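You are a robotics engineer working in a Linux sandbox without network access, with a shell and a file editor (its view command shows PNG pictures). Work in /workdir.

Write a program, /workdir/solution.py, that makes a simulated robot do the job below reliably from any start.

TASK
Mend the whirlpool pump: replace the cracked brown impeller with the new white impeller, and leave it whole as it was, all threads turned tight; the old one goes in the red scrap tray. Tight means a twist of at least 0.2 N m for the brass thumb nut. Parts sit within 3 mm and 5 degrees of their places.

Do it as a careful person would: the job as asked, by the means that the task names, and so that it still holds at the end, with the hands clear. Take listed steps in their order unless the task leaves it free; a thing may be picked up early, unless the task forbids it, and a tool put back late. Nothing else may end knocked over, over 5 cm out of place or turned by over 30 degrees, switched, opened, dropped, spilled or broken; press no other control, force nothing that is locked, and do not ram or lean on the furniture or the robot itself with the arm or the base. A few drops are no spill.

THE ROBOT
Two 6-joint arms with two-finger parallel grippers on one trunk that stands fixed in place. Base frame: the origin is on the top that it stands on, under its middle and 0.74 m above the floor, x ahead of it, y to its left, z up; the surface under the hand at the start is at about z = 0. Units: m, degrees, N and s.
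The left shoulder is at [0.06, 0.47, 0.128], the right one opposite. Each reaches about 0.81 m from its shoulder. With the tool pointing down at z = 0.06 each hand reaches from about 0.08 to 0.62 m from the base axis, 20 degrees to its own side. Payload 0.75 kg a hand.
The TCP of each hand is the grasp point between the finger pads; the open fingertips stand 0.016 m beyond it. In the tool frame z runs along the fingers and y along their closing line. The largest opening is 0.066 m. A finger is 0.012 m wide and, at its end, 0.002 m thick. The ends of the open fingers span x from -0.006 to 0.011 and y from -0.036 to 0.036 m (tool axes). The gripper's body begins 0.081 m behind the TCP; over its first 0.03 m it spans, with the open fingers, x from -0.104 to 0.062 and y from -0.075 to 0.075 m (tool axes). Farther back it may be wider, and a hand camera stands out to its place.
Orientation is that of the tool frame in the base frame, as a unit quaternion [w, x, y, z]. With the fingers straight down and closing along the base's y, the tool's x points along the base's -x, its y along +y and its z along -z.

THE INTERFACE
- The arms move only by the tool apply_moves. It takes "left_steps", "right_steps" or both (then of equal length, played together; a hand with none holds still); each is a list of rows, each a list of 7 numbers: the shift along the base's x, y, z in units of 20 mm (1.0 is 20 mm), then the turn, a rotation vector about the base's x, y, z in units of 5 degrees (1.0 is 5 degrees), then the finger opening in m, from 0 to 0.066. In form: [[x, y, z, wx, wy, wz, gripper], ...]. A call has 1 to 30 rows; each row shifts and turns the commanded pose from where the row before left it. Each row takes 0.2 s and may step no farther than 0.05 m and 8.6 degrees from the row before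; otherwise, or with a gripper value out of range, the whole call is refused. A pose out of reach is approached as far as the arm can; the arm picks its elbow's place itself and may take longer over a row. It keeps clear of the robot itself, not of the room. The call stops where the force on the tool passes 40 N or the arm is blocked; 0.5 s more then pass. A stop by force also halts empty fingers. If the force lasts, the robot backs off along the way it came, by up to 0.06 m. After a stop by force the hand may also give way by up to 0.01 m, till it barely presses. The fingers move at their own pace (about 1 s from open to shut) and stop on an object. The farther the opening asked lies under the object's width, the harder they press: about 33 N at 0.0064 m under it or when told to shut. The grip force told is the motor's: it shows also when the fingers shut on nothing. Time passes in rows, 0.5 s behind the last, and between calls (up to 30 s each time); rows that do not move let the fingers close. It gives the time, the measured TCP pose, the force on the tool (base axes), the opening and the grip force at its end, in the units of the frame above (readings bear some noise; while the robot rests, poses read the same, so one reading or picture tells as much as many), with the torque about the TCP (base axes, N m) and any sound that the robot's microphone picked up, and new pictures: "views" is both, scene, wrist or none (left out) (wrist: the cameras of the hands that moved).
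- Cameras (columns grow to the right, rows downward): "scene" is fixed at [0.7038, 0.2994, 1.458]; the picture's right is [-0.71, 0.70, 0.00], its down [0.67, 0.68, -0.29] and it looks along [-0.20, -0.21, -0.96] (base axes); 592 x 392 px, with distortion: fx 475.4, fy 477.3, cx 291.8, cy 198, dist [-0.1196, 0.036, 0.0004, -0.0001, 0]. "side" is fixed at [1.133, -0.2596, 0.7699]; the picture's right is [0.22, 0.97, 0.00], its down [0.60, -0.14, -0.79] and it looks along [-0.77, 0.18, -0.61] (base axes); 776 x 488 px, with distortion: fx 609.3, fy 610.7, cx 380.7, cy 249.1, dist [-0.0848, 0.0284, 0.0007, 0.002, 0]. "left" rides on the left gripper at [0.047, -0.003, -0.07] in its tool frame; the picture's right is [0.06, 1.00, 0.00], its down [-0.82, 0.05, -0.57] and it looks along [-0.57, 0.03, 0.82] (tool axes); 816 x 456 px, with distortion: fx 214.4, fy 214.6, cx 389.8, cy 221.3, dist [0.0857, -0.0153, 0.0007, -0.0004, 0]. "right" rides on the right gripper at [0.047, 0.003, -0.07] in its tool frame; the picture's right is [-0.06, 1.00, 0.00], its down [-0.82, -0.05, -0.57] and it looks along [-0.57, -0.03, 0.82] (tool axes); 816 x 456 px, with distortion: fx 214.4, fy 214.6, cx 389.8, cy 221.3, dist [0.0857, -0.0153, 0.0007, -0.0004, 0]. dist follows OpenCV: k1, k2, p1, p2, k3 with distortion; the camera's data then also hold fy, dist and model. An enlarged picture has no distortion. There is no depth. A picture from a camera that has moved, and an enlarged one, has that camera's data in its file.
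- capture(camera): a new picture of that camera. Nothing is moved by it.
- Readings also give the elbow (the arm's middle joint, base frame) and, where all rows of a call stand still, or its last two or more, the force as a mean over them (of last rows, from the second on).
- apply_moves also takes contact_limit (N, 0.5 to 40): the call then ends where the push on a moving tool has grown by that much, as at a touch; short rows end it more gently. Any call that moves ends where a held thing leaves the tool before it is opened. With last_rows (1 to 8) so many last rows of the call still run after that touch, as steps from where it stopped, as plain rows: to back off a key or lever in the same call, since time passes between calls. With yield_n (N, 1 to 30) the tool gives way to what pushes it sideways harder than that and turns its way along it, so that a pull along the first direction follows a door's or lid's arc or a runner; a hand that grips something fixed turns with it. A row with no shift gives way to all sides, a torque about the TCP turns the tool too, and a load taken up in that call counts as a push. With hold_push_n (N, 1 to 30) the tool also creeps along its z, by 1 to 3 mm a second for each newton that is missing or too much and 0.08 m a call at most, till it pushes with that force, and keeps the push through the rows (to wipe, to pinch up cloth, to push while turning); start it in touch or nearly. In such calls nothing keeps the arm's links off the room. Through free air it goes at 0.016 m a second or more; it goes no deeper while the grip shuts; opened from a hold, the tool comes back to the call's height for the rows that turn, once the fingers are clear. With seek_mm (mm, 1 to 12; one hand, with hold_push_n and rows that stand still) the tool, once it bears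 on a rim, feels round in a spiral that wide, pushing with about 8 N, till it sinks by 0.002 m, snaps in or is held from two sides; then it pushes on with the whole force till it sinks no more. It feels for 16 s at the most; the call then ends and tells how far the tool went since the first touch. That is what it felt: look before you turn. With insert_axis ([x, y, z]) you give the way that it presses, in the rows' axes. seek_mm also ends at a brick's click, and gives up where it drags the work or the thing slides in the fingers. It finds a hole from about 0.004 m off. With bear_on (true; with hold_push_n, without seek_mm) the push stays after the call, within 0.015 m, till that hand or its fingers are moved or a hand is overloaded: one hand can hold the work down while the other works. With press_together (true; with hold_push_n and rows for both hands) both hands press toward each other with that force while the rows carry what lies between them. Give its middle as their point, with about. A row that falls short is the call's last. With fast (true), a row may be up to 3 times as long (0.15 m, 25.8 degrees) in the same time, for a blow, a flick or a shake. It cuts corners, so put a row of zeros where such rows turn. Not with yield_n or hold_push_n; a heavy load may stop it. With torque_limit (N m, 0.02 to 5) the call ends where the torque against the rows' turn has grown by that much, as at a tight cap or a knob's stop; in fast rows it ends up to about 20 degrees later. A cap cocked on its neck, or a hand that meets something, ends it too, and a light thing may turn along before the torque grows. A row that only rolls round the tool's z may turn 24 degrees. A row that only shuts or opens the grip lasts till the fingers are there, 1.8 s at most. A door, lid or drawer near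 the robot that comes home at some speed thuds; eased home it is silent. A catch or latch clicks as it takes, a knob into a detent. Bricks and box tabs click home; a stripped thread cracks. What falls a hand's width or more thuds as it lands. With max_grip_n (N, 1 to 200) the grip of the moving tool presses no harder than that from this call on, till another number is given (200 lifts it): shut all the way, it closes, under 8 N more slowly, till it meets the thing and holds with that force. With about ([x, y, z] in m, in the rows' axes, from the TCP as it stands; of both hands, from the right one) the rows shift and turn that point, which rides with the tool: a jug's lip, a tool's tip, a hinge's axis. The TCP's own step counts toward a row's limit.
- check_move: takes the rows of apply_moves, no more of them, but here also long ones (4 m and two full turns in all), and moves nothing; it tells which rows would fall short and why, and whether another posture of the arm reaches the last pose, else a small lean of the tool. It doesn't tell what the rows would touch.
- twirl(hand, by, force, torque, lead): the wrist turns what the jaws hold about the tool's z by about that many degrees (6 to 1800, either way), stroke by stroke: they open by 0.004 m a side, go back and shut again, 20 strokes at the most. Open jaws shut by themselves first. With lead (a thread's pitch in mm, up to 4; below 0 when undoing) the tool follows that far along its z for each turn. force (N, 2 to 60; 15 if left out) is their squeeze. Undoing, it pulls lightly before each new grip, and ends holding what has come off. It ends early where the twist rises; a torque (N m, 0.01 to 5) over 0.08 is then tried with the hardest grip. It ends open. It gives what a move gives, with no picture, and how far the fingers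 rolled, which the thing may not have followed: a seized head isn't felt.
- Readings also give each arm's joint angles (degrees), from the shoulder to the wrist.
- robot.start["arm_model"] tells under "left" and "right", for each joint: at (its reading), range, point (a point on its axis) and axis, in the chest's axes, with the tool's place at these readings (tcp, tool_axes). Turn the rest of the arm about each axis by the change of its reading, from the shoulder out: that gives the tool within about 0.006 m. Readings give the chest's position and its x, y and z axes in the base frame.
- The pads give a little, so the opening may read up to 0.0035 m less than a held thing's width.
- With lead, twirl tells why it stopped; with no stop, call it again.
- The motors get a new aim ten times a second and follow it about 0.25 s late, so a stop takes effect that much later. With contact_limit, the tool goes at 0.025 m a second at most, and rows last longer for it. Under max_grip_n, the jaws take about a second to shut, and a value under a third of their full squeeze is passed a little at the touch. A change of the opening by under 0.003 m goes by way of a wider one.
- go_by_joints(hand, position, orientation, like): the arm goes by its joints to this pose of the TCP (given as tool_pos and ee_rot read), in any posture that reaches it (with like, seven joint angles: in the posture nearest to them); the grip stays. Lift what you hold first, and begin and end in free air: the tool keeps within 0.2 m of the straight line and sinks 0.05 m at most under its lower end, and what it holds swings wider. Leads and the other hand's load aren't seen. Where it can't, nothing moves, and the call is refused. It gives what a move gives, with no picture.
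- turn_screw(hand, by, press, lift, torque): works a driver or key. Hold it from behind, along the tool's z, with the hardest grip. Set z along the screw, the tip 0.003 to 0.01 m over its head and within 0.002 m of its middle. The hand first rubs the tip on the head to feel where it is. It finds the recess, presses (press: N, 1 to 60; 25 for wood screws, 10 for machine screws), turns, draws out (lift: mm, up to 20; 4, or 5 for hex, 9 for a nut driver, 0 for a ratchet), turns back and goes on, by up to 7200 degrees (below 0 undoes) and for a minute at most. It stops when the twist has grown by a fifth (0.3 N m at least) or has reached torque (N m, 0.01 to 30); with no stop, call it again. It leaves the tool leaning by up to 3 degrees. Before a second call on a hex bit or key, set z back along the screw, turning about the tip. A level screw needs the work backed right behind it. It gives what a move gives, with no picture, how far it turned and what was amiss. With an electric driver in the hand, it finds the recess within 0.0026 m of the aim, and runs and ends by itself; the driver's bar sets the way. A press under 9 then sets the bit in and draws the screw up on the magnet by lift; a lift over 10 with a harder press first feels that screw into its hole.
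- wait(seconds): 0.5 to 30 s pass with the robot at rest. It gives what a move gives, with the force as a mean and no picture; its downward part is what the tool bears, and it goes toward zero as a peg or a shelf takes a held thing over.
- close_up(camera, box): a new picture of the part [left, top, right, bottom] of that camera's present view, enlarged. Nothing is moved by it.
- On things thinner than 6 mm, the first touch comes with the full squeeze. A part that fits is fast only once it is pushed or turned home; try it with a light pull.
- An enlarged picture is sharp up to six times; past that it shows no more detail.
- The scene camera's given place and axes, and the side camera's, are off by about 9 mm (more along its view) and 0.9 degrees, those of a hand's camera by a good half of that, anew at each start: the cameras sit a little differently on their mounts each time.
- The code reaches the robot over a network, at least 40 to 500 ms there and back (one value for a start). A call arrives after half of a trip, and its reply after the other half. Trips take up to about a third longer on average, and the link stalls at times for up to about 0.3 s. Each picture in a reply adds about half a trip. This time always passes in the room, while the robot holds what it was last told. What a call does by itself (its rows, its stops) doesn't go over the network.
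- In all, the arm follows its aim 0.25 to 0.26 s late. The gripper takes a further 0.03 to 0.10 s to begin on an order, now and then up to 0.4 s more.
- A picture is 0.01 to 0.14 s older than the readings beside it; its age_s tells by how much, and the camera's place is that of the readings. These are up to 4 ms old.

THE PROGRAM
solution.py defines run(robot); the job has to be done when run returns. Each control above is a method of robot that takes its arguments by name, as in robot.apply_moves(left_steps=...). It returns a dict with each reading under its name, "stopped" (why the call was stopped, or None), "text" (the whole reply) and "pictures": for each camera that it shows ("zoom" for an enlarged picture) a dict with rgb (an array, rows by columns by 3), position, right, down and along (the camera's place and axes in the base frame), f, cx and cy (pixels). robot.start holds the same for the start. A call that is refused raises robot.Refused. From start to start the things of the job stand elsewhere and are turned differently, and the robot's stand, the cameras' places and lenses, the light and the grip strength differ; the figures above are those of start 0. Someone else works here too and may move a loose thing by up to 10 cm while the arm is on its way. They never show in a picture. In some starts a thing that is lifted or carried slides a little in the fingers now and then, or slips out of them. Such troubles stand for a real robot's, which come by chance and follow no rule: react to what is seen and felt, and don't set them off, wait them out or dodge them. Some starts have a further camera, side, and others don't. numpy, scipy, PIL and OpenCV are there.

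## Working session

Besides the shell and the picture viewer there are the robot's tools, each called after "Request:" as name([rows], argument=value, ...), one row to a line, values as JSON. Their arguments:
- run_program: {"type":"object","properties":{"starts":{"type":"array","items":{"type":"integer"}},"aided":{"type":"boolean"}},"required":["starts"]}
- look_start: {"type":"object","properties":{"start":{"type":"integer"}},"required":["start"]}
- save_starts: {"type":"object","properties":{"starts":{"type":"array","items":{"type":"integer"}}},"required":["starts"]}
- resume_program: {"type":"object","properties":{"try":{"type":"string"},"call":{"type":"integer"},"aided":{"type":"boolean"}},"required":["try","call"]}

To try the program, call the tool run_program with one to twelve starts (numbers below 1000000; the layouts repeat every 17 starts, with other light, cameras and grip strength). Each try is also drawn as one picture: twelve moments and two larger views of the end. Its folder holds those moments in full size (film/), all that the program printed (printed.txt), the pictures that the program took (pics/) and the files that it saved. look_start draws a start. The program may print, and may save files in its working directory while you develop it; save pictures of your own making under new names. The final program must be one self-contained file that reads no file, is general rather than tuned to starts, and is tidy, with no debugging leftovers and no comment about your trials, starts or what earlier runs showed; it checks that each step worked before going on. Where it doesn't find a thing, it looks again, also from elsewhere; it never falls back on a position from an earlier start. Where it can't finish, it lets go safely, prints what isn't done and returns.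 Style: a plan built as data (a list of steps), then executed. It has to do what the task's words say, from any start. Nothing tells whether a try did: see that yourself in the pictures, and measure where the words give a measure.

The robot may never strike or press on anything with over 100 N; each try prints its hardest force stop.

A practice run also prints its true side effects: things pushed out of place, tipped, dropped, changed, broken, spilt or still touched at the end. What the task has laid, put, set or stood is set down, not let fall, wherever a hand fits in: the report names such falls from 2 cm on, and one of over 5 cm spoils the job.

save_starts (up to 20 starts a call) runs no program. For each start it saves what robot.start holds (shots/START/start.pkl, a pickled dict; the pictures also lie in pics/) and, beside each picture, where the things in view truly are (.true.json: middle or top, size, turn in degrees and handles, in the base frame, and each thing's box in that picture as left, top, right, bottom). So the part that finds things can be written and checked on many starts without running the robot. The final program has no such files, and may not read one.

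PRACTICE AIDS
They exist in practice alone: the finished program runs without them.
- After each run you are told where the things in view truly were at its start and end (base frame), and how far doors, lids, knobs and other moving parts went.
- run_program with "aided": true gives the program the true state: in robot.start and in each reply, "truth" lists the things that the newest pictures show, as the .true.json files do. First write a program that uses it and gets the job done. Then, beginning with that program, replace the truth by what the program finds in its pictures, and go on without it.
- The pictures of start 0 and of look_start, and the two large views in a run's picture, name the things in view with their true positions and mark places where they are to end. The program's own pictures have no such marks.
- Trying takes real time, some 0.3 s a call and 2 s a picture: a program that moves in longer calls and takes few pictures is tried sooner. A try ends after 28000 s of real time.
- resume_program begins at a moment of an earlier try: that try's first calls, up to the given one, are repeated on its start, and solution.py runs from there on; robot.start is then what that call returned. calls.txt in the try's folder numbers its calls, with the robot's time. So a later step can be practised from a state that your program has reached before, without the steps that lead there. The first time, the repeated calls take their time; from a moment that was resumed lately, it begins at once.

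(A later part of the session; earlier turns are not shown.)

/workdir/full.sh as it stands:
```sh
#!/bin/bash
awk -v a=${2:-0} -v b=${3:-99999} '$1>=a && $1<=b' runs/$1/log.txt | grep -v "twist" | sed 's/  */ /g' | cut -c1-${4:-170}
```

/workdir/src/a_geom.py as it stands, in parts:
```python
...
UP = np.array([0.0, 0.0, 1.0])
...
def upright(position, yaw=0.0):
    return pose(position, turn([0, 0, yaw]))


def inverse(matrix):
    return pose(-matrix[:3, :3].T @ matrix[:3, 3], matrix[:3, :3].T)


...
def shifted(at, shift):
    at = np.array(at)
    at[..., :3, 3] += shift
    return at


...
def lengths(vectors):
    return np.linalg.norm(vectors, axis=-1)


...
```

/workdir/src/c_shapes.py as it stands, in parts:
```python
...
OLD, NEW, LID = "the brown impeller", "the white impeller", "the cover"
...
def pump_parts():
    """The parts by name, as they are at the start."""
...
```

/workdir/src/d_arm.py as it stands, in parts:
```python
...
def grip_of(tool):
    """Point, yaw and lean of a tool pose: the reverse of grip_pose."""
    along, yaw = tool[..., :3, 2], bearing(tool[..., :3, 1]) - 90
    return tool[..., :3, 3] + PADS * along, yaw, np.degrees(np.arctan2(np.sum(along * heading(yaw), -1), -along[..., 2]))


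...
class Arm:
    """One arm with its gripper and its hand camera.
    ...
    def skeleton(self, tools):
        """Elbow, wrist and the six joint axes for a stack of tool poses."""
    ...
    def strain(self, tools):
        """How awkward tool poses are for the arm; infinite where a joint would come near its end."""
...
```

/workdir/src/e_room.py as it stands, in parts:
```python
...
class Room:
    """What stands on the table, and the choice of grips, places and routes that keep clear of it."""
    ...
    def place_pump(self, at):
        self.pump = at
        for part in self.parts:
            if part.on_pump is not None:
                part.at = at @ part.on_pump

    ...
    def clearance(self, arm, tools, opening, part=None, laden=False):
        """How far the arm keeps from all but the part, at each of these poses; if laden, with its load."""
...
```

```bash
cd /workdir && ./full.sh 038_start182 484 600 150 | grep -v "^[0-9 .]*#" | cut -c1-140 | head -170
```

```text
 484 1093.6 TRUTH impe 176 -8 155 y105 t0
 484 1093.6 = see_pump [-0.1 0.1 0.4] y0.0 ax(0.1,-0.3)
 484 1093.6 SLIP_ON first nut 0.021 0.012 8 0.0009
 484 1093.6 PICK first nut
 484 1093.6 = best_grip (4.17 right [0.0 0.0 7.0] y0.0 ax(0.0,0.0) DOWN)
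 485 1107.5 >r 21 p[414.6 -151.8 90.3] y41 l0 lag[-2.5 0.1 5.5] [ 0.8 0.7 -0.4] w45.9 g0 F[1.8, 2.4, 4.8] T-0.04 
 486 1107.5 TRUTH impe 208 -225 20 y-83 t0
 488 1112.7 >r 7 p[416.1 -151.5 70.3] y42 l1 lag[-4.7 0.8 4.6] [ 0.7 0.7 -0.3] w45.9 g0 F[-2.2, -0.6, 3.0] T-0.04 
 489 1115.2 >r 7 p[417.2 -152.1 69.0] y42 l0 lag[-4.2 0.4 4.2] [ 0.8 0.8 -0.3] w45.9 g0 F[1.0, 0.4, 3.4] T-0.03 
 490 1115.2 TRUTH nut 415 -266 19 y109 t0
 492 1117.9 >r 2 p[418.2 -152.2 52.6] y42 l1 lag[-3.2 0.3 5.9] [ 0.9 0.6 -0.4] w45.9 g0 F[1.6, 1.3, 4.8] T0.02 
 493 1119.2 >r 2 p[418.0 -152.1 38.4] y42 l1 lag[-3.4 0.4 5.4] [ 0.9 0.6 -0.4] w45.9 g0 F[1.7, 1.3, 4.1] T0.02 
 494 1119.2 TRUTH moto 176 -8 81 y-76 t0
 496 1121.9 >r 1 p[417.8 -152.6 37.0] y42 l1 lag[-3.6 -0.1 4.0] [ 0.9 0.6 -0.3] w24.9 g33 F[-6.5, -5.9, 1.7] T0.07 
 497 1123.8 >r 5 p[414.7 -156.1 66.7] y42 l-2 lag[-6.7 -3.6 -14.3] [-0.7 2.5 -0.3] w24.9 g33 F[0.7, 0.8, -7.5] T0.02 
 498 1123.8 TRUTH nut 412 -150 50 y152 t2
 499 1135.3 >r 28 p[252.5 -4.6 223.5] y-197 l0 lag[-3.2 0.9 0.2] [-2.4 1.2 -0. ] w24.9 g32 F[-6.9, -14.4, -5.9] T-0.05 
 500 1135.3 TRUTH nut 248 6 205 y-87 t3
 500 1135.3 = see_pump [5.9 72.8 50.8] y-120.3 ax(-2.1,2.2)
 500 1135.3 ALIGN first nut [0.0 78.0 27.0] y-120.0 ax(-0.0,0.0) 0.00045
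 501 1140.7 >r 7 p[255.7 1.7 192.1] y-196 l-1 lag[-3.6 1.5 -3.5] [-2.1 1.5 -0.2] w24.9 g33 F[5.8, 15.1, 6.7] T0.04 
 502 1143.2 >r 7 p[254.2 0.5 205.3] y-196 l-1 lag[-4.5 1.3 2.1] [-1.6 1.1 -0.2] w24.9 g33 F[2.6, 6.1, 4.9] T-0.01 
 503 1145.5 >r 7 p[254.9 0.4 199.2] y-196 l-0 lag[-4.7 1.0 1.5] [-1.3 1.3 -0.1] w24.9 g33 F[1.2, 5.5, 4.5] T0.07 
 504 1145.5 TRUTH nut 251 11 178 y-87 t4 | leaf 426 373 133 y-88 t0
 505 1145.5 = see_pump [1.3 78.1 23.4] y-119.6 ax(-1.1,-2.9)
 506 1152.0 >r 7 p[258.3 0.1 203.1] y-196 l3 lag[-2.9 -0.2 2.0] [-1.4 1. -0. ] w24.9 g32 F[-4.3, -9.5, -3.6] T-0.03 
 507 1154.6 >r 7 p[256.3 2.0 198.7] y-196 l3 lag[-3.9 1.0 -2.2] [-1.5 1.3 0.1] w24.9 g33 F[3.7, 10.3, 5.8] T0.01 
 508 1157.1 >r 7 p[256.3 1.6 206.9] y-197 l2 lag[-4.3 1.2 1.8] [-1.6 1. -0. ] w24.9 g33 F[-6.4, -11.4, -5.0] T-0.05 
 509 1159.4 >r 7 p[257.1 0.7 204.3] y-197 l3 lag[-3.8 0.5 3.3] [-1.6 1.1 0. ] w24.9 g33 F[1.7, 3.8, 5.1] T0.01 
 510 1159.4 TRUTH nut 252 12 182 y-88 t1 | tray 217 -238 15 y-82 t0
 511 1159.4 = see_pump [0.8 78.4 27.9] y-120.2 ax(-0.0,0.1)
 512 1163.4 >r 7 p[256.8 1.2 203.0] y-196 l3 lag[-3.7 0.7 2.3] [-1.4 1. 0. ] w24.9 g33 F[-2.8, -4.9, -0.1] T-0.04 
 513 1163.4 TRUTH nut 252 12 181 y-87 t1 | tray 222 369 7 y-98 t0
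 514 1163.4 = see_pump [0.4 78.5 26.5] y-120.1 ax(0.1,-0.1)
 515 1167.5 >r 7 p[256.4 1.7 203.8] y-196 l3 lag[-3.7 0.8 2.8] [-1.4 1.1 -0.1] w24.9 g33 F[-2.1, -4.1, 0.2] T-0.04 
 516 1167.5 TRUTH nut 252 13 179 y-88 t2
 517 1167.5 = see_pump [0.1 78.5 24.6] y-120.0 ax(-0.3,-1.0)
 518 1170.1 >r 1 p[256.5 1.5 200.7] y-196 l3 lag[-3.6 0.6 2.2] [-1.6 1.2 -0.1] w24.9 g33 F[3.0, 6.1, 5.6] T-0.02 
 519 1171.2 >r 1 p[256.3 1.7 198.2] y-196 l3 lag[-3.8 0.8 2.2] [-1.8 1.3 -0.1] w24.9 g33 F[8.0, 17.4, 14.7] T-0.02 
 520 1171.2 TRUTH cove 176 -7 167 y-76 t0 | nut 252 12 174 y-88 t2
 521 1171.2 = see_pump [0.1 77.8 19.3] y-119.9 ax(-0.7,-0.8)
 522 1174.5 >r 4 p[255.5 -2.1 223.6] y-196 l3 lag[-2.4 1.8 -4.2] [-2.2 1.2 0.1] w24.9 g33 F[0.2, 1.5, -1.4] T0.01 
 522 1174.5 ALIGN first nut [0.0 78.0 27.0] y-119.1 ax(-0.0,0.0) 0.00045
 523 1176.8 >r 7 p[256.2 0.7 201.5] y-196 l4 lag[-4.7 0.0 -1.8] [-2. 1.3 -0.1] w24.9 g33 F[-5.8, -12.4, -5.8] T0.01 
 524 1179.4 >r 7 p[258.3 0.7 208.5] y-195 l4 lag[-3.6 -0.7 0.8] [-2. 1.3 -0. ] w24.9 g33 F[-7.5, -15.5, -7.7] T-0.03 
 525 1181.9 >r 7 p[256.3 1.8 204.7] y-196 l4 lag[-4.6 -0.3 -0.5] [-2.2 1.4 -0.1] w24.9 g33 F[-10.1, -21.4, -9.8] T-0.01 
 526 1184.4 >r 7 p[257.1 3.2 206.1] y-195 l4 lag[-4.3 1.3 0.2] [-1.6 1.3 0.1] w24.9 g34 F[3.0, 7.6, 5.1] T-0.00 
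 527 1184.4 TRUTH impe 176 -8 155 y105 t0 | nut 252 14 181 y-87 t1 | nut 67 194 19 y110 t0
 528 1184.4 = see_pump [-1.8 78.7 27.3] y-119.2 ax(0.6,-0.4)
 529 1188.5 >r 7 p[256.6 1.9 208.3] y-195 l4 lag[-4.7 0.7 2.7] [-1.3 1.1 -0.1] w24.9 g33 F[-1.9, -3.8, 0.1] T-0.01 
 530 1188.5 TRUTH moto 176 -8 81 y-76 t0 | nut 252 13 184 y-87 t1 | nut 415 -266 19 y109 t0 | impe 208 -225 20 y-83 t0
 531 1188.5 = see_pump [-0.8 78.0 29.3] y-119.1 ax(0.3,-0.2)
 532 1192.6 >r 7 p[257.5 1.7 204.8] y-195 l4 lag[-4.1 1.0 1.4] [-1.4 1. -0.1] w24.9 g33 F[-1.9, -3.0, 0.7] T-0.01 
 533 1195.2 >r 7 p[256.5 0.2 206.0] y-195 l4 lag[-4.8 -0.3 1.9] [-1.6 1.2 -0.1] w24.9 g33 F[0.3, 0.1, 2.5] T-0.04 
 534 1197.7 >r 7 p[257.5 1.8 206.5] y-195 l4 lag[-4.0 0.6 2.4] [-1.4 1.1 0. ] w24.9 g33 F[0.3, 0.7, 3.3] T-0.01 
 535 1200.2 >r 7 p[257.0 1.0 205.8] y-195 l4 lag[-4.2 0.0 2.0] [-1.6 1.2 -0. ] w24.9 g33 F[-3.2, -5.7, 0.5] T0.03 
 536 1200.2 TRUTH leaf 426 373 133 y-88 t0
 537 1200.2 = see_pump [0.4 77.9 26.7] y-119.2 ax(-0.2,0.1)
 538 1202.8 >r 1 p[257.3 1.6 200.2] y-195 l4 lag[-3.9 0.6 -1.1] [-1.9 1.2 -0. ] w24.9 g33 F[4.2, 10.2, 5.2] T0.06 
 539 1203.9 >r 1 p[257.4 1.9 198.8] y-195 l4 lag[-3.8 0.9 -0.0] [-1.9 1.2 -0. ] w24.9 g33 F[7.8, 18.6, 13.5] T-0.06 
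 540 1203.9 TRUTH nut 252 13 174 y-87 t1
 541 1203.9 = see_pump [-0.1 78.2 19.7] y-119.1 ax(-0.5,0.3)
 542 1207.3 >r 4 p[255.1 -5.2 218.2] y-195 l4 lag[-2.4 1.7 -11.9] [-3. 1.6 0. ] w24.9 g33 F[0.1, 1.3, -6.1] T0.01 
 542 1207.3 ALIGN first nut [0.0 78.0 27.0] y-120.9 ax(-0.0,0.0) 0.00045
 543 1209.7 >r 7 p[257.2 1.9 201.6] y-197 l4 lag[-4.1 0.8 -2.4] [-1.9 1.1 -0.2] w24.9 g33 F[-2.3, -6.1, -4.0] T0.06 
 544 1212.3 >r 7 p[256.5 1.3 206.9] y-197 l4 lag[-4.6 0.7 -1.6] [-2. 1.3 0.1] w24.9 g33 F[-9.5, -20.8, -9.7] T0.00 
 545 1214.8 >r 7 p[256.9 1.4 208.0] y-197 l4 lag[-4.5 0.8 -0.0] [-1.6 1.3 0. ] w24.9 g33 F[-6.4, -15.3, -6.4] T0.00 
 546 1214.8 TRUTH nut 252 12 183 y-89 t1 | tray 217 -238 15 y-82 t0
 547 1214.8 = see_pump [0.3 77.9 28.6] y-121.0 ax(0.4,-0.2)
 548 1217.5 >r 1 p[257.1 1.5 204.6] y-197 l4 lag[-4.3 0.9 -0.9] [-1.9 1.4 -0.1] w24.9 g33 F[4.0, 8.9, 5.5] T-0.02 
 549 1217.5 TRUTH nut 252 13 180 y-89 t1 | tray 222 369 7 y-98 t0
 550 1217.5 = see_pump [-0.2 78.4 25.9] y-121.0 ax(0.4,-0.1)
 551 1220.7 >r 3 p[255.4 -3.7 228.1] y-197 l4 lag[-3.5 1.2 -2.5] [-2.1 1.4 0.1] w24.9 g33 F[-8.9, -18.7, -9.5] T-0.03 
 551 1220.7 ALIGN first nut [-0.5 77.2 27.0] y-120.0 ax(-0.0,0.0) 0.00045
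 552 1223.0 >r 7 p[257.1 1.2 205.8] y-196 l4 lag[-3.3 0.3 -0.7] [-1.9 1.1 0.1] w24.9 g33 F[3.1, 7.1, 4.8] T-0.03 
 553 1225.5 >r 7 p[255.6 1.6 205.9] y-196 l4 lag[-4.1 0.3 -0.6] [-1.9 1.2 0.1] w24.9 g33 F[-9.3, -19.2, -9.2] T-0.02 
 554 1225.5 TRUTH cove 176 -7 167 y-76 t0 | nut 250 13 181 y-88 t1
 555 1225.5 = see_pump [-0.5 76.5 26.8] y-120.0 ax(-0.2,0.0)
 556 1229.6 >r 7 p[254.5 2.3 205.6] y-196 l4 lag[-5.8 1.0 -1.1] [-1.9 1. 0.1] w24.9 g33 F[-7.5, -17.7, -7.8] T0.04 
 557 1232.1 >r 7 p[256.6 2.9 204.4] y-196 l4 lag[-4.8 2.0 -2.6] [-1.7 1.2 0.1] w24.9 g33 F[2.1, 3.8, 2.1] T0.01 
 558 1234.7 >r 7 p[256.8 1.8 209.1] y-196 l4 lag[-4.4 1.7 1.0] [-1.5 1. 0.1] w24.9 g33 F[-2.5, -3.6, 0.8] T0.02 
 559 1237.2 >r 7 p[257.2 1.2 206.1] y-196 l4 lag[-3.5 1.2 1.0] [-1.6 1.1 -0. ] w24.9 g33 F[-3.3, -6.5, -1.8] T0.00 
 560 1237.2 TRUTH impe 176 -8 155 y105 t0 | nut 252 12 181 y-88 t1
 561 1237.2 = see_pump [0.2 77.9 27.2] y-120.1 ax(-0.1,0.1)
 562 1241.3 >r 7 p[256.7 1.5 205.8] y-196 l4 lag[-3.5 1.3 0.9] [-1.6 1.1 -0. ] w24.9 g33 F[-2.1, -2.6, 0.9] T-0.03 
 563 1241.3 TRUTH nut 251 12 181 y-88 t0 | nut 67 194 19 y110 t0
 564 1241.3 = see_pump [0.2 77.3 26.9] y-119.9 ax(0.0,0.2)
 565 1245.4 >r 7 p[256.1 2.0 201.9] y-196 l4 lag[-3.9 1.3 -3.1] [-2. 1.1 -0.1] w24.9 g33 F[-4.0, -10.0, -5.6] T-0.01 
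 566 1248.0 >r 7 p[255.9 1.5 210.7] y-196 l4 lag[-4.3 0.7 1.7] [-1.6 1. -0.1] w24.9 g33 F[-4.3, -8.1, -2.2] T-0.01 
 567 1250.3 >r 7 p[256.7 2.3 206.0] y-196 l4 lag[-3.9 0.9 1.8] [-1.5 1. 0.1] w24.9 g33 F[1.8, 4.1, 4.1] T0.01 
 568 1250.3 TRUTH moto 176 -8 81 y-76 t0 | nut 252 13 181 y-88 t1
 569 1250.3 = see_pump [-0.4 78.5 27.2] y-120.0 ax(0.0,-0.3)
 570 1253.0 >r 1 p[257.4 2.5 201.3] y-196 l4 lag[-3.2 1.1 -0.4] [-1.9 1. -0. ] w24.9 g33 F[4.1, 7.8, 4.8] T0.00 
 571 1254.0 >r 1 p[257.6 2.5 199.4] y-196 l4 lag[-3.0 1.1 0.2] [-1.8 1. -0.1] w24.9 g33 F[9.3, 18.5, 13.6] T-0.02 
 572 1254.0 TRUTH nut 252 14 175 y-88 t1 | nut 415 -266 19 y109 t0 | impe 208 -225 20 y-83 t0
 573 1254.0 = see_pump [-0.9 78.8 20.9] y-120.0 ax(-0.1,-0.2)
 574 1257.2 >r 4 p[254.9 -3.7 218.1] y-196 l4 lag[-2.3 2.3 -11.3] [-3. 1.4 0. ] w24.9 g33 F[-3.1, -7.5, -9.1] T-0.04 
 574 1257.2 ALIGN first nut [0.4 78.8 27.0] y-120.0 ax(-0.0,0.0) 0.00045
 575 1259.5 >r 7 p[257.6 2.2 203.0] y-196 l4 lag[-4.5 1.9 -0.8] [-1.5 1.2 0.2] w24.9 g33 F[4.2, 8.0, 5.3] T-0.01 
 576 1262.0 >r 7 p[258.1 0.9 206.2] y-196 l4 lag[-4.4 1.6 -0.1] [-1.6 1.3 -0. ] w24.9 g34 F[-6.5, -13.9, -5.1] T-0.02 
 577 1262.0 TRUTH nut 253 12 181 y-88 t1 | leaf 426 373 133 y-88 t0
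 578 1262.0 = see_pump [1.2 78.6 27.3] y-120.4 ax(-0.3,0.2)
 579 1266.3 >r 7 p[257.0 2.0 206.7] y-196 l4 lag[-5.5 2.3 0.4] [-1.7 1.1 0.2] w24.9 g33 F[3.3, 6.6, 5.3] T-0.00 
 580 1268.9 >r 7 p[259.1 -0.4 206.5] y-196 l4 lag[-4.0 0.2 0.7] [-1.6 1. -0. ] w24.9 g33 F[-5.9, -12.3, -4.5] T-0.02 
 581 1271.4 >r 7 p[256.4 2.5 207.8] y-196 l4 lag[-6.0 2.1 2.4] [-1.4 1. 0.1] w24.9 g33 F[-0.7, -1.1, 2.6] T0.00 
 582 1273.9 >r 7 p[258.3 0.4 203.1] y-196 l4 lag[-5.7 1.1 -0.4] [-1.9 1.1 0.1] w24.9 g33 F[1.9, 4.4, 3.4] T-0.00 
 583 1273.9 TRUTH nut 253 11 178 y-88 t1 | tray 217 -238 15 y-82 t0
 584 1273.9 = see_pump [1.5 78.8 24.0] y-120.0 ax(-0.6,0.4)
 585 1278.0 >r 7 p[257.9 1.2 205.5] y-196 l4 lag[-5.6 1.3 -1.0] [-2. 1.2 0.1] w24.9 g33 F[-9.2, -19.1, -8.8] T-0.00 
 586 1278.0 TRUTH cove 176 -7 167 y-76 t0 | tray 222 369 7 y-98 t0
 587 1278.0 = see_pump [0.6 79.0 26.4] y-120.0 ax(-0.1,0.2)
 588 1280.7 >r 1 p[258.6 1.5 202.5] y-196 l4 lag[-4.9 1.6 -1.5] [-2. 1.4 0.1] w24.9 g34 F[4.6, 10.1, 5.2] T-0.06 
 589 1280.7 TRUTH impe 176 -8 155 y105 t0 | nut 253 13 178 y-88 t0
 590 1280.7 = see_pump [0.3 79.4 23.5] y-120.1 ax(-0.1,0.2)
 591 1283.7 >r 3 p[255.8 -5.7 224.9] y-196 l4 lag[-4.4 1.4 -6.6] [-2.6 1.5 0.3] w24.9 g33 F[-7.1, -13.5, -9.8] T-0.03 
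 591 1283.7 ALIGN first nut [0.8 77.6 27.0] y-120.0 ax(-0.0,0.0) 0.00045
 592 1286.0 >r 7 p[257.6 0.4 206.3] y-196 l4 lag[-4.8 1.1 -0.5] [-1.9 1.1 0.2] w24.9 g33 F[-8.8, -18.5, -8.5] T0.04 
 593 1288.5 >r 7 p[256.5 1.0 207.7] y-196 l4 lag[-5.4 1.7 1.1] [-1.5 1.1 0.1] w24.9 g33 F[-5.7, -10.5, -3.1] T0.01 
 594 1291.0 >r 7 p[257.1 0.4 205.7] y-196 l4 lag[-5.0 1.4 0.1] [-1.7 1.2 0.3] w24.9 g33 F[-6.4, -15.0, -6.6] T-0.04 
 595 1291.0 TRUTH nut 252 11 181 y-87 t0
 596 1291.0 = see_pump [1.0 77.8 26.8] y-119.8 ax(0.1,0.1)
 597 1293.9 >r 1 p[257.6 1.2 204.9] y-196 l4 lag[-4.5 2.2 1.8] [-1.5 1.2 0.2] w24.9 g33 F[2.6, 5.0, 5.3] T-0.02 
 598 1293.9 TRUTH nut 253 12 180 y-87 t0 | nut 67 194 19 y110 t0
 599 1293.9 = see_pump [0.3 78.4 25.2] y-119.7 ax(0.1,0.2)
 600 1296.8 >r 3 p[255.8 -4.2 223.1] y-196 l4 lag[-3.8 1.9 -5.8] [-2.3 1.5 0.5] w24.9 g33 F[-7.8, -15.1, -10.7] T-0.01 
 600 1296.8 ALIGN first nut [-0.8 78.4 27.0] y-120.0 ax(-0.0,0.0) 0.00045
```

```bash
cd /workdir && grep -l seek_mm exp/* bak/*/* runs/*/solution.py 2>/dev/null | head -20; grep -h -i "seek\|spiral" runs/*/printed.txt | cut -c1-260 | head -20; ls exp
```

```text
exp/e5.py
runs/015_start0/solution.py
runs/016_start0/solution.py
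seek     l t 774.6 p [297.9  39.  171.7] lag [ 1.2 -0.9 -3.7] [-0.8 -0.7 -0.3] w 0.0229 F [-6.8, 11.3, -9.2] T [-0.23, -0.24, 0.03] stopped in row 2 (left hand): it sank and bears again, or is held from two sides; the commanded pose is now the measured one the
seek     l t 828.3 p [230.9  -0.9 178.8] lag [ 1.8  1.4 -6.1] [-0.3  0.5 -1.7] w 0.0258 F [-1.3, -7.4, 22.1] T [0.27, 0.12, -0.03]  the left tool went since the first touch: [-0.0002, 0.0005, -0.0036]
dbg.py
dev.py
e1.py
e2.py
e3.py
e4.py
e5.py
kin.py
lib0.py
settle.py
short.py
x1.py
x2.py
x3.py
x4.py
x5.py
x6.py
x7.py
x8.py
```

```bash
cd /workdir && cat > t44.py <<'E'
import re,glob,sys
for f in sorted(glob.glob('runs/03[0-8]*/log.txt')+glob.glob('runs/02[0-9]*/log.txt')):
    L=open(f).read().split('\n');cur=None;out=[]
    for i,l in enumerate(L):
        m=re.search(r'SLIP_ON (\w+ ?\w*) ',l)
        if m: cur=[m.group(1)[:3],0];out.append(cur)
        if 'ALIGN' in l and cur: cur[1]+=1
    print(f[5:-8],' '.join(f'{a}:{b}' for a,b in out))
E
python3 t44.py
```

```text
020_start0 whi:1 cov:6 cov:1 cov:0 cov:1 cov:1 cov:1
020_start14 whi:0 whi:0 whi:0 whi:0 whi:0 whi:0
020_start5 
020_start6 
021_start0 thi:1
021_start3 
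021_start5 thi:1
021_start6 
022_start0 whi:1 cov:5 fir:1 sec:1 thi:1
022_start14 whi:1 cov:3 fir:1 sec:1 thi:1
022_start3 
022_start6 
023_start1 sec:7 sec:0 sec:0 sec:0 sec:0 sec:0 sec:0
023_start12 fir:1 fir:0 fir:1 fir:1 fir:2
023_start2 sec:1 sec:1 sec:1 sec:1
023_start7 
027_start141 whi:0 whi:0 whi:0 whi:0 whi:0 whi:0
027_start143 whi:1 cov:1 fir:1 sec:1 thi:0 thi:1
027_start157 whi:1 cov:3 fir:1 sec:1 thi:1
029_start158 whi:1 cov:1 fir:1 sec:2 thi:0 thi:1
029_start159 whi:1 cov:1 fir:1 sec:1 thi:2
029_start163 whi:1 cov:1 fir:1 sec:1 thi:1
029_start171 whi:2 cov:3 fir:6 sec:1 thi:1
030_start159 
031_start158 
031_start159 
031_start163 
031_start2 
032_start172 
032_start173 whi:1 cov:2 fir:1 sec:1 thi:1
032_start178 whi:1 cov:2 fir:1 sec:1 thi:1
032_start179 whi:1 cov:1 fir:1 sec:1 thi:1
033_start178 
033_start179 
038_start172 whi:1 cov:3 fir:1 sec:1 thi:2
038_start178 whi:1 cov:1 fir:1 sec:1 thi:1
038_start181 whi:1 cov:3 fir:1 sec:1 thi:1
038_start182 whi:1 cov:1 fir:11 fir:5 sec:1 thi:0 thi:1
```

```bash
cd /workdir && grep -n "SLIP_ON cover" runs/038_start172/log.txt runs/038_start181/log.txt; for r in 038_start172 038_start181; do awk '/SLIP_ON cover/{f=1} /SLIP_ON first/{f=0} f' runs/$r/log.txt | awk '/ALIGN/{g=1} g' | grep -v "twist\|#" | sed 's/  */ /g' | grep -v ">. 7 " | cut -c1-135 | head -52; done
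```

```text
runs/038_start172/log.txt:610: 450  943.9 SLIP_ON cover 0.021 0 8 0.0018
runs/038_start181/log.txt:593: 441  833.5 SLIP_ON cover 0.021 0 8 0.0018
 594 1306.9 ALIGN cover [0.0 0.0 27.0] y0.0 ax(0.0,0.0) 0.0009
 597 1312.2 TRUTH cove 277 -17 194 y147 t0
 597 1312.2 = see_pump [0.3 -0.0 27.9] y0.1 ax(0.0,0.2)
 598 1313.7 >l 1 p[279.0 -16.7 211.0] y-74 l9 lag[6.5 2.1 2.6] [ 0.4 0.7 -0.1] w48.5 g33 F[1.7, -3.9, 5.7] T-0.02 
 599 1313.7 TRUTH tray 63 200 15 y169 t0
 599 1313.7 = see_pump [0.0 0.2 26.5] y0.1 ax(-0.1,0.2)
 600 1315.7 >l 3 p[278.0 -15.6 231.3] y-74 l9 lag[5.5 3.2 -1.6] [0.6 0.8 0.3] w48.5 g33 F[-9.1, 22.5, -11.9] T0.00 
 600 1315.7 ALIGN cover [0.0 0.0 27.0] y1.8 ax(0.0,0.0) 0.0009
 602 1317.9 TRUTH cove 278 -17 197 y149 t0 | nut 111 -177 19 y21 t0
 602 1317.9 = see_pump [-0.3 -0.1 29.6] y1.8 ax(0.2,0.1)
 603 1319.4 >l 1 p[279.4 -16.7 210.2] y-73 l9 lag[6.6 2.3 2.6] [ 0.3 0.6 -0.1] w48.5 g32 F[2.4, -4.9, 4.9] T-0.03 
 604 1320.4 >l 1 p[279.3 -17.1 205.1] y-73 l9 lag[6.5 1.9 -0.0] [ 0.6 0.7 -0.1] w48.5 g33 F[5.4, -13.3, 9.3] T-0.00 
 605 1321.4 >l 1 p[279.4 -17.1 204.9] y-73 l9 lag[6.6 1.9 2.3] [ 0.2 0.7 -0.1] w48.5 g33 F[7.7, -16.3, 13.6] T-0.07 
 606 1321.4 TRUTH cove 278 -18 188 y149 t0
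 606 1321.4 = see_pump [-0.8 0.6 20.8] y1.8 ax(-0.1,-0.1)
 607 1323.5 >l 4 p[278.5 -16.8 232.1] y-73 l8 lag[5.7 2.2 -0.8] [0.8 1.1 0.1] w48.5 g33 F[-9.4, 22.0, -12.8] T0.05 
 607 1323.5 ALIGN cover [0.0 0.0 27.0] y-1.8 ax(0.0,0.0) 0.0009
 612 1332.9 TRUTH cove 278 -17 193 y145 t0 | nut -11 -178 19 y92 t0
 612 1332.9 = see_pump [-1.0 -0.1 26.1] y-1.8 ax(0.2,-0.1)
 615 1338.2 TRUTH cove 278 -17 196 y145 t0 | impe 277 -17 155 y28 t0
 615 1338.2 = see_pump [-0.1 -0.2 28.9] y-1.8 ax(0.2,0.0)
 616 1339.6 >l 1 p[279.6 -16.3 210.4] y-76 l9 lag[5.5 1.8 2.7] [ 0.4 0.7 -0.3] w48.5 g32 F[2.0, -4.1, 5.1] T0.01 
 617 1340.6 >l 1 p[279.7 -16.7 207.9] y-76 l9 lag[5.6 1.4 2.7] [ 0.4 0.7 -0.3] w48.5 g33 F[3.5, -5.5, 5.2] T-0.03 
 618 1341.6 >l 1 p[279.7 -16.8 204.6] y-76 l9 lag[5.6 1.3 1.9] [0.5 0.8 0. ] w48.5 g33 F[5.0, -10.6, 8.5] T0.06 
 619 1342.5 >l 1 p[279.5 -16.9 200.1] y-76 l9 lag[5.4 1.2 -0.1] [0.8 1. 0.3] w48.4 g32 F[3.3, -7.8, 5.6] T0.06 
 620 1343.5 >l 1 p[279.5 -16.6 195.4] y-76 l9 lag[5.4 1.5 -2.3] [1. 1. 0.] w48.4 g32 F[5.1, -10.8, 6.0] T0.02 
 621 1344.5 >l 1 p[279.5 -16.8 192.9] y-76 l9 lag[5.4 1.3 -2.3] [1. 1. 0.] w48.4 g32 F[5.4, -11.7, 5.5] T0.05 
 622 1345.4 >l 1 p[279.7 -17.1 190.7] y-76 l9 lag[5.6 1.0 -2.0] [1. 1.1 0. ] w48.4 g33 F[4.3, -9.8, 5.7] T0.06 
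 623 1346.4 >l 1 p[279.7 -16.8 186.8] y-76 l8 lag[5.6 1.3 -3.4] [1.2 1.2 0. ] w48.4 g33 F[5.8, -14.3, 3.5] T0.02 
 624 1347.4 >l 1 p[279.6 -17.3 183.9] y-76 l8 lag[5.5 0.8 -3.8] [1.2 1.2 0. ] w48.4 g32 F[8.3, -17.8, 9.1] T0.01 
 625 1348.4 >l 1 p[279.6 -17.3 183.8] y-76 l9 lag[5.5 0.8 -1.4] [0.9 1.1 0. ] w48.4 g32 F[7.9, -16.7, 9.7] T0.05 
 626 1349.4 >l 1 p[279.6 -17.2 183.7] y-76 l9 lag[5.5 0.9 1.0] [ 0.6 1.1 -0.2] w48.4 g32 F[6.4, -15.7, 13.0] T0.04 
 627 1349.4 TRUTH moto 277 -17 81 y147 t0 | cove 278 -18 167 y147 t0 | impe 70 210 20 y140 t0
 627 1349.4 = see_pump [-0.7 0.5 -0.1] y-0.8 ax(-0.1,0.1)
 627 1349.4 LET_GO left
 628 1351.3 >l 2 p[279.7 -17.1 182.9] y-76 l9 lag[5.4 2.2 1.3] [ 0.5 1. -0.2] w66.0 g0 F[3.5, -7.1, 5.5] T-0.04 
 629 1353.3 >l 6 p[279.7 -17.6 241.7] y-76 l9 lag[5.4 1.7 0.1] [0.5 1. 0.1] w66.0 g0 F[-8.7, 20.6, -11.3] T-0.00 
 629 1353.3 CHECK_SEAT cover
 630 1353.3 TRUTH nut 266 211 19 y-29 t0 | leaf 428 -406 133 y140 t0 | tray 546 -201 7 y124 t0
 630 1353.3 = see_pump [-0.1 0.0 0.1] y0.0 ax(0.1,-0.1)
 459 896.9 ALIGN cover [0.0 0.0 27.0] y0.0 ax(0.0,-0.0) 0.0009
 462 905.5 TRUTH cove 253 21 193 y107 t0 | leaf 385 -382 133 y140 t0
 462 905.5 = see_pump [-0.0 0.6 26.1] y0.2 ax(-0.2,0.1)
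 463 906.6 >l 1 p[253.9 24.6 209.2] y-59 l-0 lag[0.4 0.5 2.5] [ 0.3 1.1 -0.1] w48.1 g29 F[1.7, -3.3, 4.0] T0.04 
 464 906.6 TRUTH moto 253 21 81 y107 t0 | cove 253 21 192 y107 t0 | tray 496 -168 7 y129 t0
 464 906.6 = see_pump [-0.2 0.6 24.9] y0.2 ax(-0.3,-0.0)
 465 908.3 >l 3 p[253.9 24.1 233.1] y-59 l-0 lag[0.4 -0.0 0.3] [ 0.3 1.2 -0. ] w48.1 g30 F[-5.2, 14.4, -7.8] T0.02 
 465 908.3 ALIGN cover [0.0 0.0 27.0] y1.8 ax(0.0,-0.0) 0.0009
 467 910.3 TRUTH cove 253 22 194 y109 t1 | nut 265 270 19 y3 t0
 467 910.3 = see_pump [-0.0 -0.3 27.6] y1.9 ax(0.3,0.2)
 468 911.5 >l 1 p[254.3 25.0 210.7] y-57 l0 lag[0.6 0.3 3.5] [-0.1 0.7 0. ] w48.1 g30 F[0.7, -1.7, 3.0] T0.00 
 469 912.2 >l 1 p[254.5 25.2 206.6] y-57 l0 lag[0.8 0.5 1.9] [-0.1 0.7 -0.1] w48.1 g29 F[1.2, -4.8, 3.8] T0.02 
 470 912.2 TRUTH cove 253 22 189 y109 t0 | tray 70 239 15 y103 t0
 470 912.2 = see_pump [-0.3 -0.2 22.4] y1.9 ax(0.3,0.2)
 471 913.8 >l 3 p[253.8 25.7 233.4] y-57 l0 lag[0.1 1.0 0.1] [-0. 0.8 0.1] w48.1 g29 F[-6.5, 17.0, -9.8] T0.02 
 471 913.8 ALIGN cover [0.0 0.0 27.0] y-1.8 ax(0.0,-0.0) 0.0009
 474 918.2 TRUTH cove 253 21 195 y105 t0 | nut 445 150 19 y75 t0
 474 918.2 = see_pump [-0.5 -0.2 28.0] y-2.1 ax(0.0,-0.0)
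 475 919.4 >l 1 p[254.3 25.3 206.7] y-61 l-0 lag[0.7 0.3 0.8] [ 0.4 0.9 -0.5] w48.1 g29 F[2.3, -4.9, 3.6] T0.00 
 476 920.2 >l 1 p[254.8 24.8 205.0] y-61 l-0 lag[1.2 -0.2 1.6] [ 0.1 0.9 -0.2] w48.1 g30 F[2.7, -3.8, 4.1] T0.02 
 477 921.0 >l 1 p[254.7 25.1 200.2] y-60 l-0 lag[1.1 0.1 -0.7] [0.4 0.9 0.6] w48.1 g29 F[4.2, -8.8, 4.2] T0.16 
 478 921.8 >l 1 p[254.7 25.0 198.1] y-60 l-0 lag[1.1 -0.0 -0.3] [0.4 1. 0.6] w48.2 g30 F[3.5, -7.3, 4.1] T0.12 
 479 922.5 >l 1 p[254.8 24.9 195.3] y-60 l-0 lag[1.2 -0.1 -0.6] [0.4 1. 0.6] w48.2 g29 F[2.8, -9.0, 3.7] T0.17 
 480 923.4 >l 1 p[254.9 24.6 193.5] y-60 l-0 lag[1.3 -0.4 0.1] [0.5 1.1 0.6] w48.2 g30 F[2.1, -5.2, 4.2] T0.14 
 481 924.1 >l 1 p[254.7 24.7 189.2] y-60 l-0 lag[1.1 -0.3 -1.7] [0.5 1.1 0.5] w48.2 g30 F[4.3, -8.6, 4.2] T0.18 
 482 924.9 >l 1 p[254.8 24.7 186.6] y-60 l-1 lag[1.2 -0.3 -1.8] [0.7 1.2 0.5] w48.2 g30 F[3.8, -9.5, 5.0] T0.14 
 483 925.7 >l 1 p[254.9 24.8 184.7] y-60 l-0 lag[1.3 -0.2 -1.2] [0.5 1.1 0.5] w48.2 g29 F[6.2, -13.3, 8.9] T0.18 
 484 926.5 >l 1 p[254.9 24.8 184.6] y-60 l-0 lag[1.3 -0.2 1.2] [0.4 1. 0.5] w48.2 g29 F[5.1, -13.0, 10.6] T0.18 
 485 926.5 TRUTH cove 253 21 167 y106 t0 | impe 253 21 155 y-132 t0 | nut 118 -151 19 y-56 t0
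 485 926.5 = see_pump [-0.2 -0.1 0.2] y-1.4 ax(-0.3,-0.1)
 485 926.5 LET_GO left
 486 928.2 >l 2 p[254.1 24.4 181.3] y-61 l-0 lag[0.3 -0.4 0.1] [0.2 1.3 0.1] w65.7 g0 F[4.2, -7.0, 4.2] T0.01 
 487 930.0 >l 6 p[253.8 24.7 243.1] y-61 l0 lag[0.0 -0.1 1.9] [-0.2 1.1 -0.1] w65.7 g0 F[-6.5, 16.5, -8.0] T-0.01 
 487 930.0 CHECK_SEAT cover
 488 930.0 TRUTH impe 68 233 20 y82 t0
 488 930.0 = see_pump [-0.0 -0.0 0.0] y-0.0 ax(-0.0,-0.0)
```

```bash
cd /workdir && ./full.sh 038_start172 450 482 150 | cut -c1-150; sed -n 1,12p vt.py; cat reach.py | head -30
```

```text
 450 943.9 TRUTH impe 277 -17 155 y28 t0
 450 943.9 #100 pump30 0.89 [279.3 -18.0 134.9] y145.1 ax(0.2,-0.1)
 450 943.9 #101 imp 0.86 [279.2 -17.8 139.6] y-34.7 ax(0.2,0.2)
 450 943.9 = see_pump [0.2 -0.2 4.8] y-179.8 ax(0.1,-0.2)
 450 943.9 SLIP_ON cover 0.021 0 8 0.0018
 450 943.9 PICK cover
 450 943.9 = best_grip (4.231 left [0.8 0.9 6.9] y-129.5 ax(-6.3,-7.7) DOWN)
 450 943.9 PREVIEW left cover [0.8 0.9 6.9] y-129.5 ax(-6.3,-7.7) DOWN
 451 952.7 >l 7 p[281.0 -17.8 220.5] y-75 l9 lag[1.8 -0.8 -5.3] [ 0.7 1.5 -0.5] w65.8 g0 F[0.9, -3.8, 0.1] T0.00 
 452 955.1 >l 7 p[278.6 -17.7 227.3] y-75 l10 lag[2.7 1.5 4.0] [-0.2 0.4 -0. ] w65.8 g0 F[-0.2, -2.6, 5.1] T-0.02 
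 453 955.1 TRUTH impe 70 210 20 y140 t0
 453 955.1 #102 pump30 0.90 [279.5 -18.2 135.3] y145.3 ax(0.1,0.1)
 454 968.9 >l 27 p[-172.0 188.8 112.3] y-130 l9 lag[5.8 7.1 0.8] [ 1.2 -0.1 -0.1] w65.8 g0 F[6.1, 6.8, -0.9] T0.02 
 455 968.9 TRUTH nut 266 211 19 y-29 t0
 455 968.9 #103 cov 0.79 [-178.8 181.8 0.1] y90.3 ax(0.2,-0.3)
 456 974.6 >l 7 p[-177.4 182.1 97.0] y-130 l10 lag[3.4 1.4 7.4] [ 0.3 0.5 -0.2] w65.8 g0 F[-0.8, -1.0, 5.5] T-0.07 
 457 976.8 >l 7 p[-176.2 182.2 92.3] y-129 l10 lag[5.1 1.1 6.7] [ 0.2 0.5 -0.1] w65.8 g0 F[-0.8, -2.0, 5.5] T-0.10 
 458 976.8 TRUTH moto 277 -17 81 y147 t0
 458 976.8 #104 cov 0.79 [-179.2 181.1 1.1] y90.2 ax(0.3,-0.2)
 459 979.7 >l 7 p[-178.8 181.6 93.6] y-130 l10 lag[3.8 0.9 6.6] [ 0.3 0.5 -0.2] w65.8 g0 F[-1.6, -2.2, 5.0] T-0.06 
 460 979.7 #105 cov 0.80 [-179.2 181.4 1.0] y90.1 ax(0.4,-0.2)
 461 981.6 >l 3 p[-179.3 182.3 68.7] y-130 l10 lag[3.3 1.6 6.7] [ 0.3 0.6 -0.2] w65.8 g0 F[-0.6, -2.7, 4.6] T0.06 
 462 982.9 >l 2 p[-179.5 182.4 52.6] y-130 l10 lag[3.1 1.7 7.4] [ 0.3 0.6 -0.3] w65.8 g0 F[-1.2, -2.0, 5.5] T0.05 
 463 982.9 #106 cov 0.85 [-179.9 182.3 1.3] y89.9 ax(0.5,-0.2)
 464 985.3 >l 1 p[-179.4 182.4 52.1] y-129 l10 lag[3.2 1.7 6.9] [0.3 0.7 0.2] w48.7 g33 F[-2.2, -1.9, 9.4] T0.11 
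 465 987.3 >l 6 p[-174.4 186.4 97.5] y-130 l8 lag[8.2 5.7 -7.7] [ 1.7 -0.9 -0. ] w48.7 g32 F[-0.4, -0.8, -9.9] T-0.11 
 466 987.3 TRUTH cove -178 190 78 y94 t1
 466 987.3 #107 cov 0.80 [-174.0 187.2 46.7] y89.6 ax(-0.4,-1.0)
 466 987.3 SET_ASIDE left
 466 987.3 PUT_DOWN left
 467 994.8 >l 8 p[-175.7 182.2 115.8] y-129 l9 lag[4.4 2.2 5.0] [0.6 0.3 0.1] w48.7 g33 F[0.6, 0.7, 1.1] T0.00 
 468 994.8 TRUTH cove -180 186 96 y94 t1
 468 994.8 #108 cov 0.79 [-175.9 182.6 65.0] y90.2 ax(0.3,-0.5)
 469 997.1 >l 5 p[-177.1 182.2 64.4] y-129 l9 lag[2.9 2.2 5.6] [ 0.6 0.6 -0.2] w48.6 g33 F[-1.2, -1.5, 3.7] T0.04 
 470 998.1 >l 1 p[-177.3 182.2 61.8] y-129 l9 lag[2.7 2.2 6.0] [ 0.7 0.5 -0.2] w48.6 g33 F[-1.4, -0.9, 4.6] T0.05 
 471 999.1 >l 1 p[-177.5 182.2 58.8] y-129 l9 lag[2.5 2.2 6.0] [ 0.7 0.5 -0.2] w48.6 g32 F[-1.3, -0.6, 4.3] T0.05 
 472 1000.0 >l 1 p[-176.6 182.5 55.1] y-129 l9 lag[3.4 2.5 5.3] [ 0.7 0.5 -0.2] w48.6 g33 F[-2.1, -1.1, 3.9] T0.06 
 473 1001.0 >l 1 p[-176.9 182.2 52.6] y-129 l9 lag[3.1 2.2 5.8] [ 0.6 0.6 -0.2] w48.6 g33 F[-1.3, -0.2, 5.0] T0.03 
 474 1002.0 >l 1 p[-177.1 181.8 52.1] y-129 l9 lag[2.9 1.8 8.3] [ 0.4 0.6 -0. ] w48.6 g33 F[-0.4, -0.5, 12.9] T0.08 
 474 1002.0 LET_GO left
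 475 1003.4 >l 2 p[-177.0 182.0 51.9] y-129 l9 lag[3.0 2.4 5.4] [ 0.4 0.6 -0. ] w65.6 g0 F[-1.8, -2.3, 4.7] T0.04 
 476 1005.4 >l 6 p[-174.0 184.6 100.4] y-129 l8 lag[6.0 5.0 -6.1] [ 1.5 -0.4 0.1] w65.6 g0 F[0.0, -1.2, -8.2] T-0.04 
 477 1005.4 TRUTH cove -180 184 32 y95 t0 | leaf 428 -406 133 y140 t0
 477 1005.4 #109 cov 0.78 [-177.3 181.2 0.4] y90.5 ax(0.3,-0.2)
 477 1005.4 PICK cover
 477 1005.4 = best_grip (4.228 left [0.8 0.9 6.9] y-129.4 ax(-6.3,-7.7) DOWN)
 477 1005.4 PREVIEW left cover [0.8 0.9 6.9] y-129.4 ax(-6.3,-7.7) DOWN
 478 1018.7 >l 27 p[281.9 -15.0 224.6] y-75 l9 lag[2.7 2.0 -1.2] [ 0.4 1.3 -0.4] w65.6 g0 F[-9.2, 19.9, -10.8] T-0.06 
 479 1020.8 >l 7 p[280.2 -16.6 225.2] y-75 l11 lag[3.9 2.5 5.0] [-0. 0.3 -0.2] w65.6 g0 F[1.2, -3.5, 6.8] T-0.01 
 480 1020.8 #110 pump30 0.89 [279.9 -17.7 135.5] y145.2 ax(-0.1,-0.0)
 481 1033.7 >l 27 p[-169.8 189.6 112.6] y-130 l9 lag[6.5 7.6 1.3] [ 1.1 -0. -0.2] w65.6 g0 F[5.8, 7.8, -0.4] T0.01 
 482 1033.7 #111 cov 0.81 [-177.4 181.6 0.3] y90.6 ax(0.4,-0.3)
# offline helpers
import pickle,glob,json,sys
exec(open('/workdir/src/a_geom.py').read()); exec(open('/workdir/src/b_fit.py').read())
np.set_printoptions(precision=3,suppress=True,linewidth=200)
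def draw(view,shape,at,screens=(),scale=1,img=None):
    rows=outline(shape,inverse(at)[:3,3])
    px,nm,seen=trace(view,rows,at)
    if img is None:
        img=view.rgb.copy(); img[view.hidden>0]=img[view.hidden>0]//2+np.array([0,0,90],np.uint8)
        img=cv2.resize(img,None,fx=scale,fy=scale,interpolation=cv2.INTER_CUBIC)
    if seen.sum()<1: return img
    g,w=match_edges(view,px[seen],nm[seen],rows[seen,9],1.0)
import json,glob,pickle,numpy as np,sys
def truth(s):
    t={}
    for f in glob.glob(f'shots/{s}/pics/*.true.json'):
        for th in json.load(open(f))['things']:
            if 'foot_top_z' in th: t[(th['name'],tuple(th['centre']))]=th
    return list(t.values())
if __name__=='__main__':
  for s in range(17):
    st=pickle.load(open(f'shots/{s}/start.pkl','rb'))
    am=st['arm_model']
    sh={h:np.array(am[h]['point'][1])+st['chest position'] for h in am}
    o=[]
    for th in sorted(truth(s),key=lambda t:t['name']):
        if th['name'].split()[0] in('brass','new','red') or 'motor' in th['name']:
            d=[np.linalg.norm(np.array(th['centre'][:2])-sh[h][:2]) for h in('left','right')]
            o.append(f"{th['name'][:3]} {d[0]:.3f}/{d[1]:.3f}")
    print(s,sh['left'].round(3),' '.join(o))
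```

```bash
cd /workdir && cat vt2.py | head -20; python3 - <<'E'
import json
for f in ['runs/038_start172/calls.txt']:
    print(open(f).read()[:300])
E
cat > t45.py <<'E'
import pickle,numpy as np
exec(''.join(open(f'/workdir/src/{n}.py').read() for n in 'a_geom b_fit c_shapes d_arm e_room'.split()))
np.set_printoptions(precision=3,suppress=True,linewidth=200)
R=pickle.load(open('runs/038_start172/rec.pkl','rb'))
class Rb: start=pickle.load(open('shots/2/start.pkl','rb'))
arms=[Arm(Rb,s) for s in('left','right')];P=pump_parts();room=Room(arms,list(P.values()));room.floor=0
for p in P.values(): p.on_pump=None
room.place_pump(R[102]['at']);cov=P[LID];arm=arms[0];print(arm.shoulder,arm.stretch)
room.leaflet=upright([.428,-.406,0],140)
for g in (inverse(R[107]['tool'])@R[107]['at'],inverse(R[106]['tool'])@R[106]['at']):
    t=room.pump@inverse(g);e=np.stack([t,shifted(t,UP*cov.rise)])
    print(grip_of(t),arm.strain(e),arm.stretch-lengths(arm.skeleton(e)[1]-arm.shoulder),room.clearance(arm,e,.066,cov))
E
python3 t45.py
```

```text
from vt import *
loadsrc('e_room','f_eyes','g_job','h_plan')
1 5.3 s apply_moves
2 7.1 s apply_moves
3 13.3 s apply_moves
4 13.6 s capture
5 27.2 s apply_moves
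6 27.5 s capture
7 29.5 s capture
8 29.9 s close_up
9 43.4 s apply_moves
10 43.7 s capture
11 58.6 s apply_moves
12 58.9 s capture
13 60.7 s close_up
14 71.3 s apply_moves
15 72.9 s apply_moves
16 73.1
[0.06  0.47  0.128] 0.5919562613274295
(array([ 0.28 , -0.019,  0.179]), np.float64(-73.90429588185421), np.float64(9.082276805432814)) [0.529   inf] [ 0.027 -0.002] [0.037 0.088]
(array([ 0.28 , -0.019,  0.18 ]), np.float64(-74.36182645684143), np.float64(9.957409118368238)) [0.417 1.603] [0.03 0.  ] [0.038 0.088]
```

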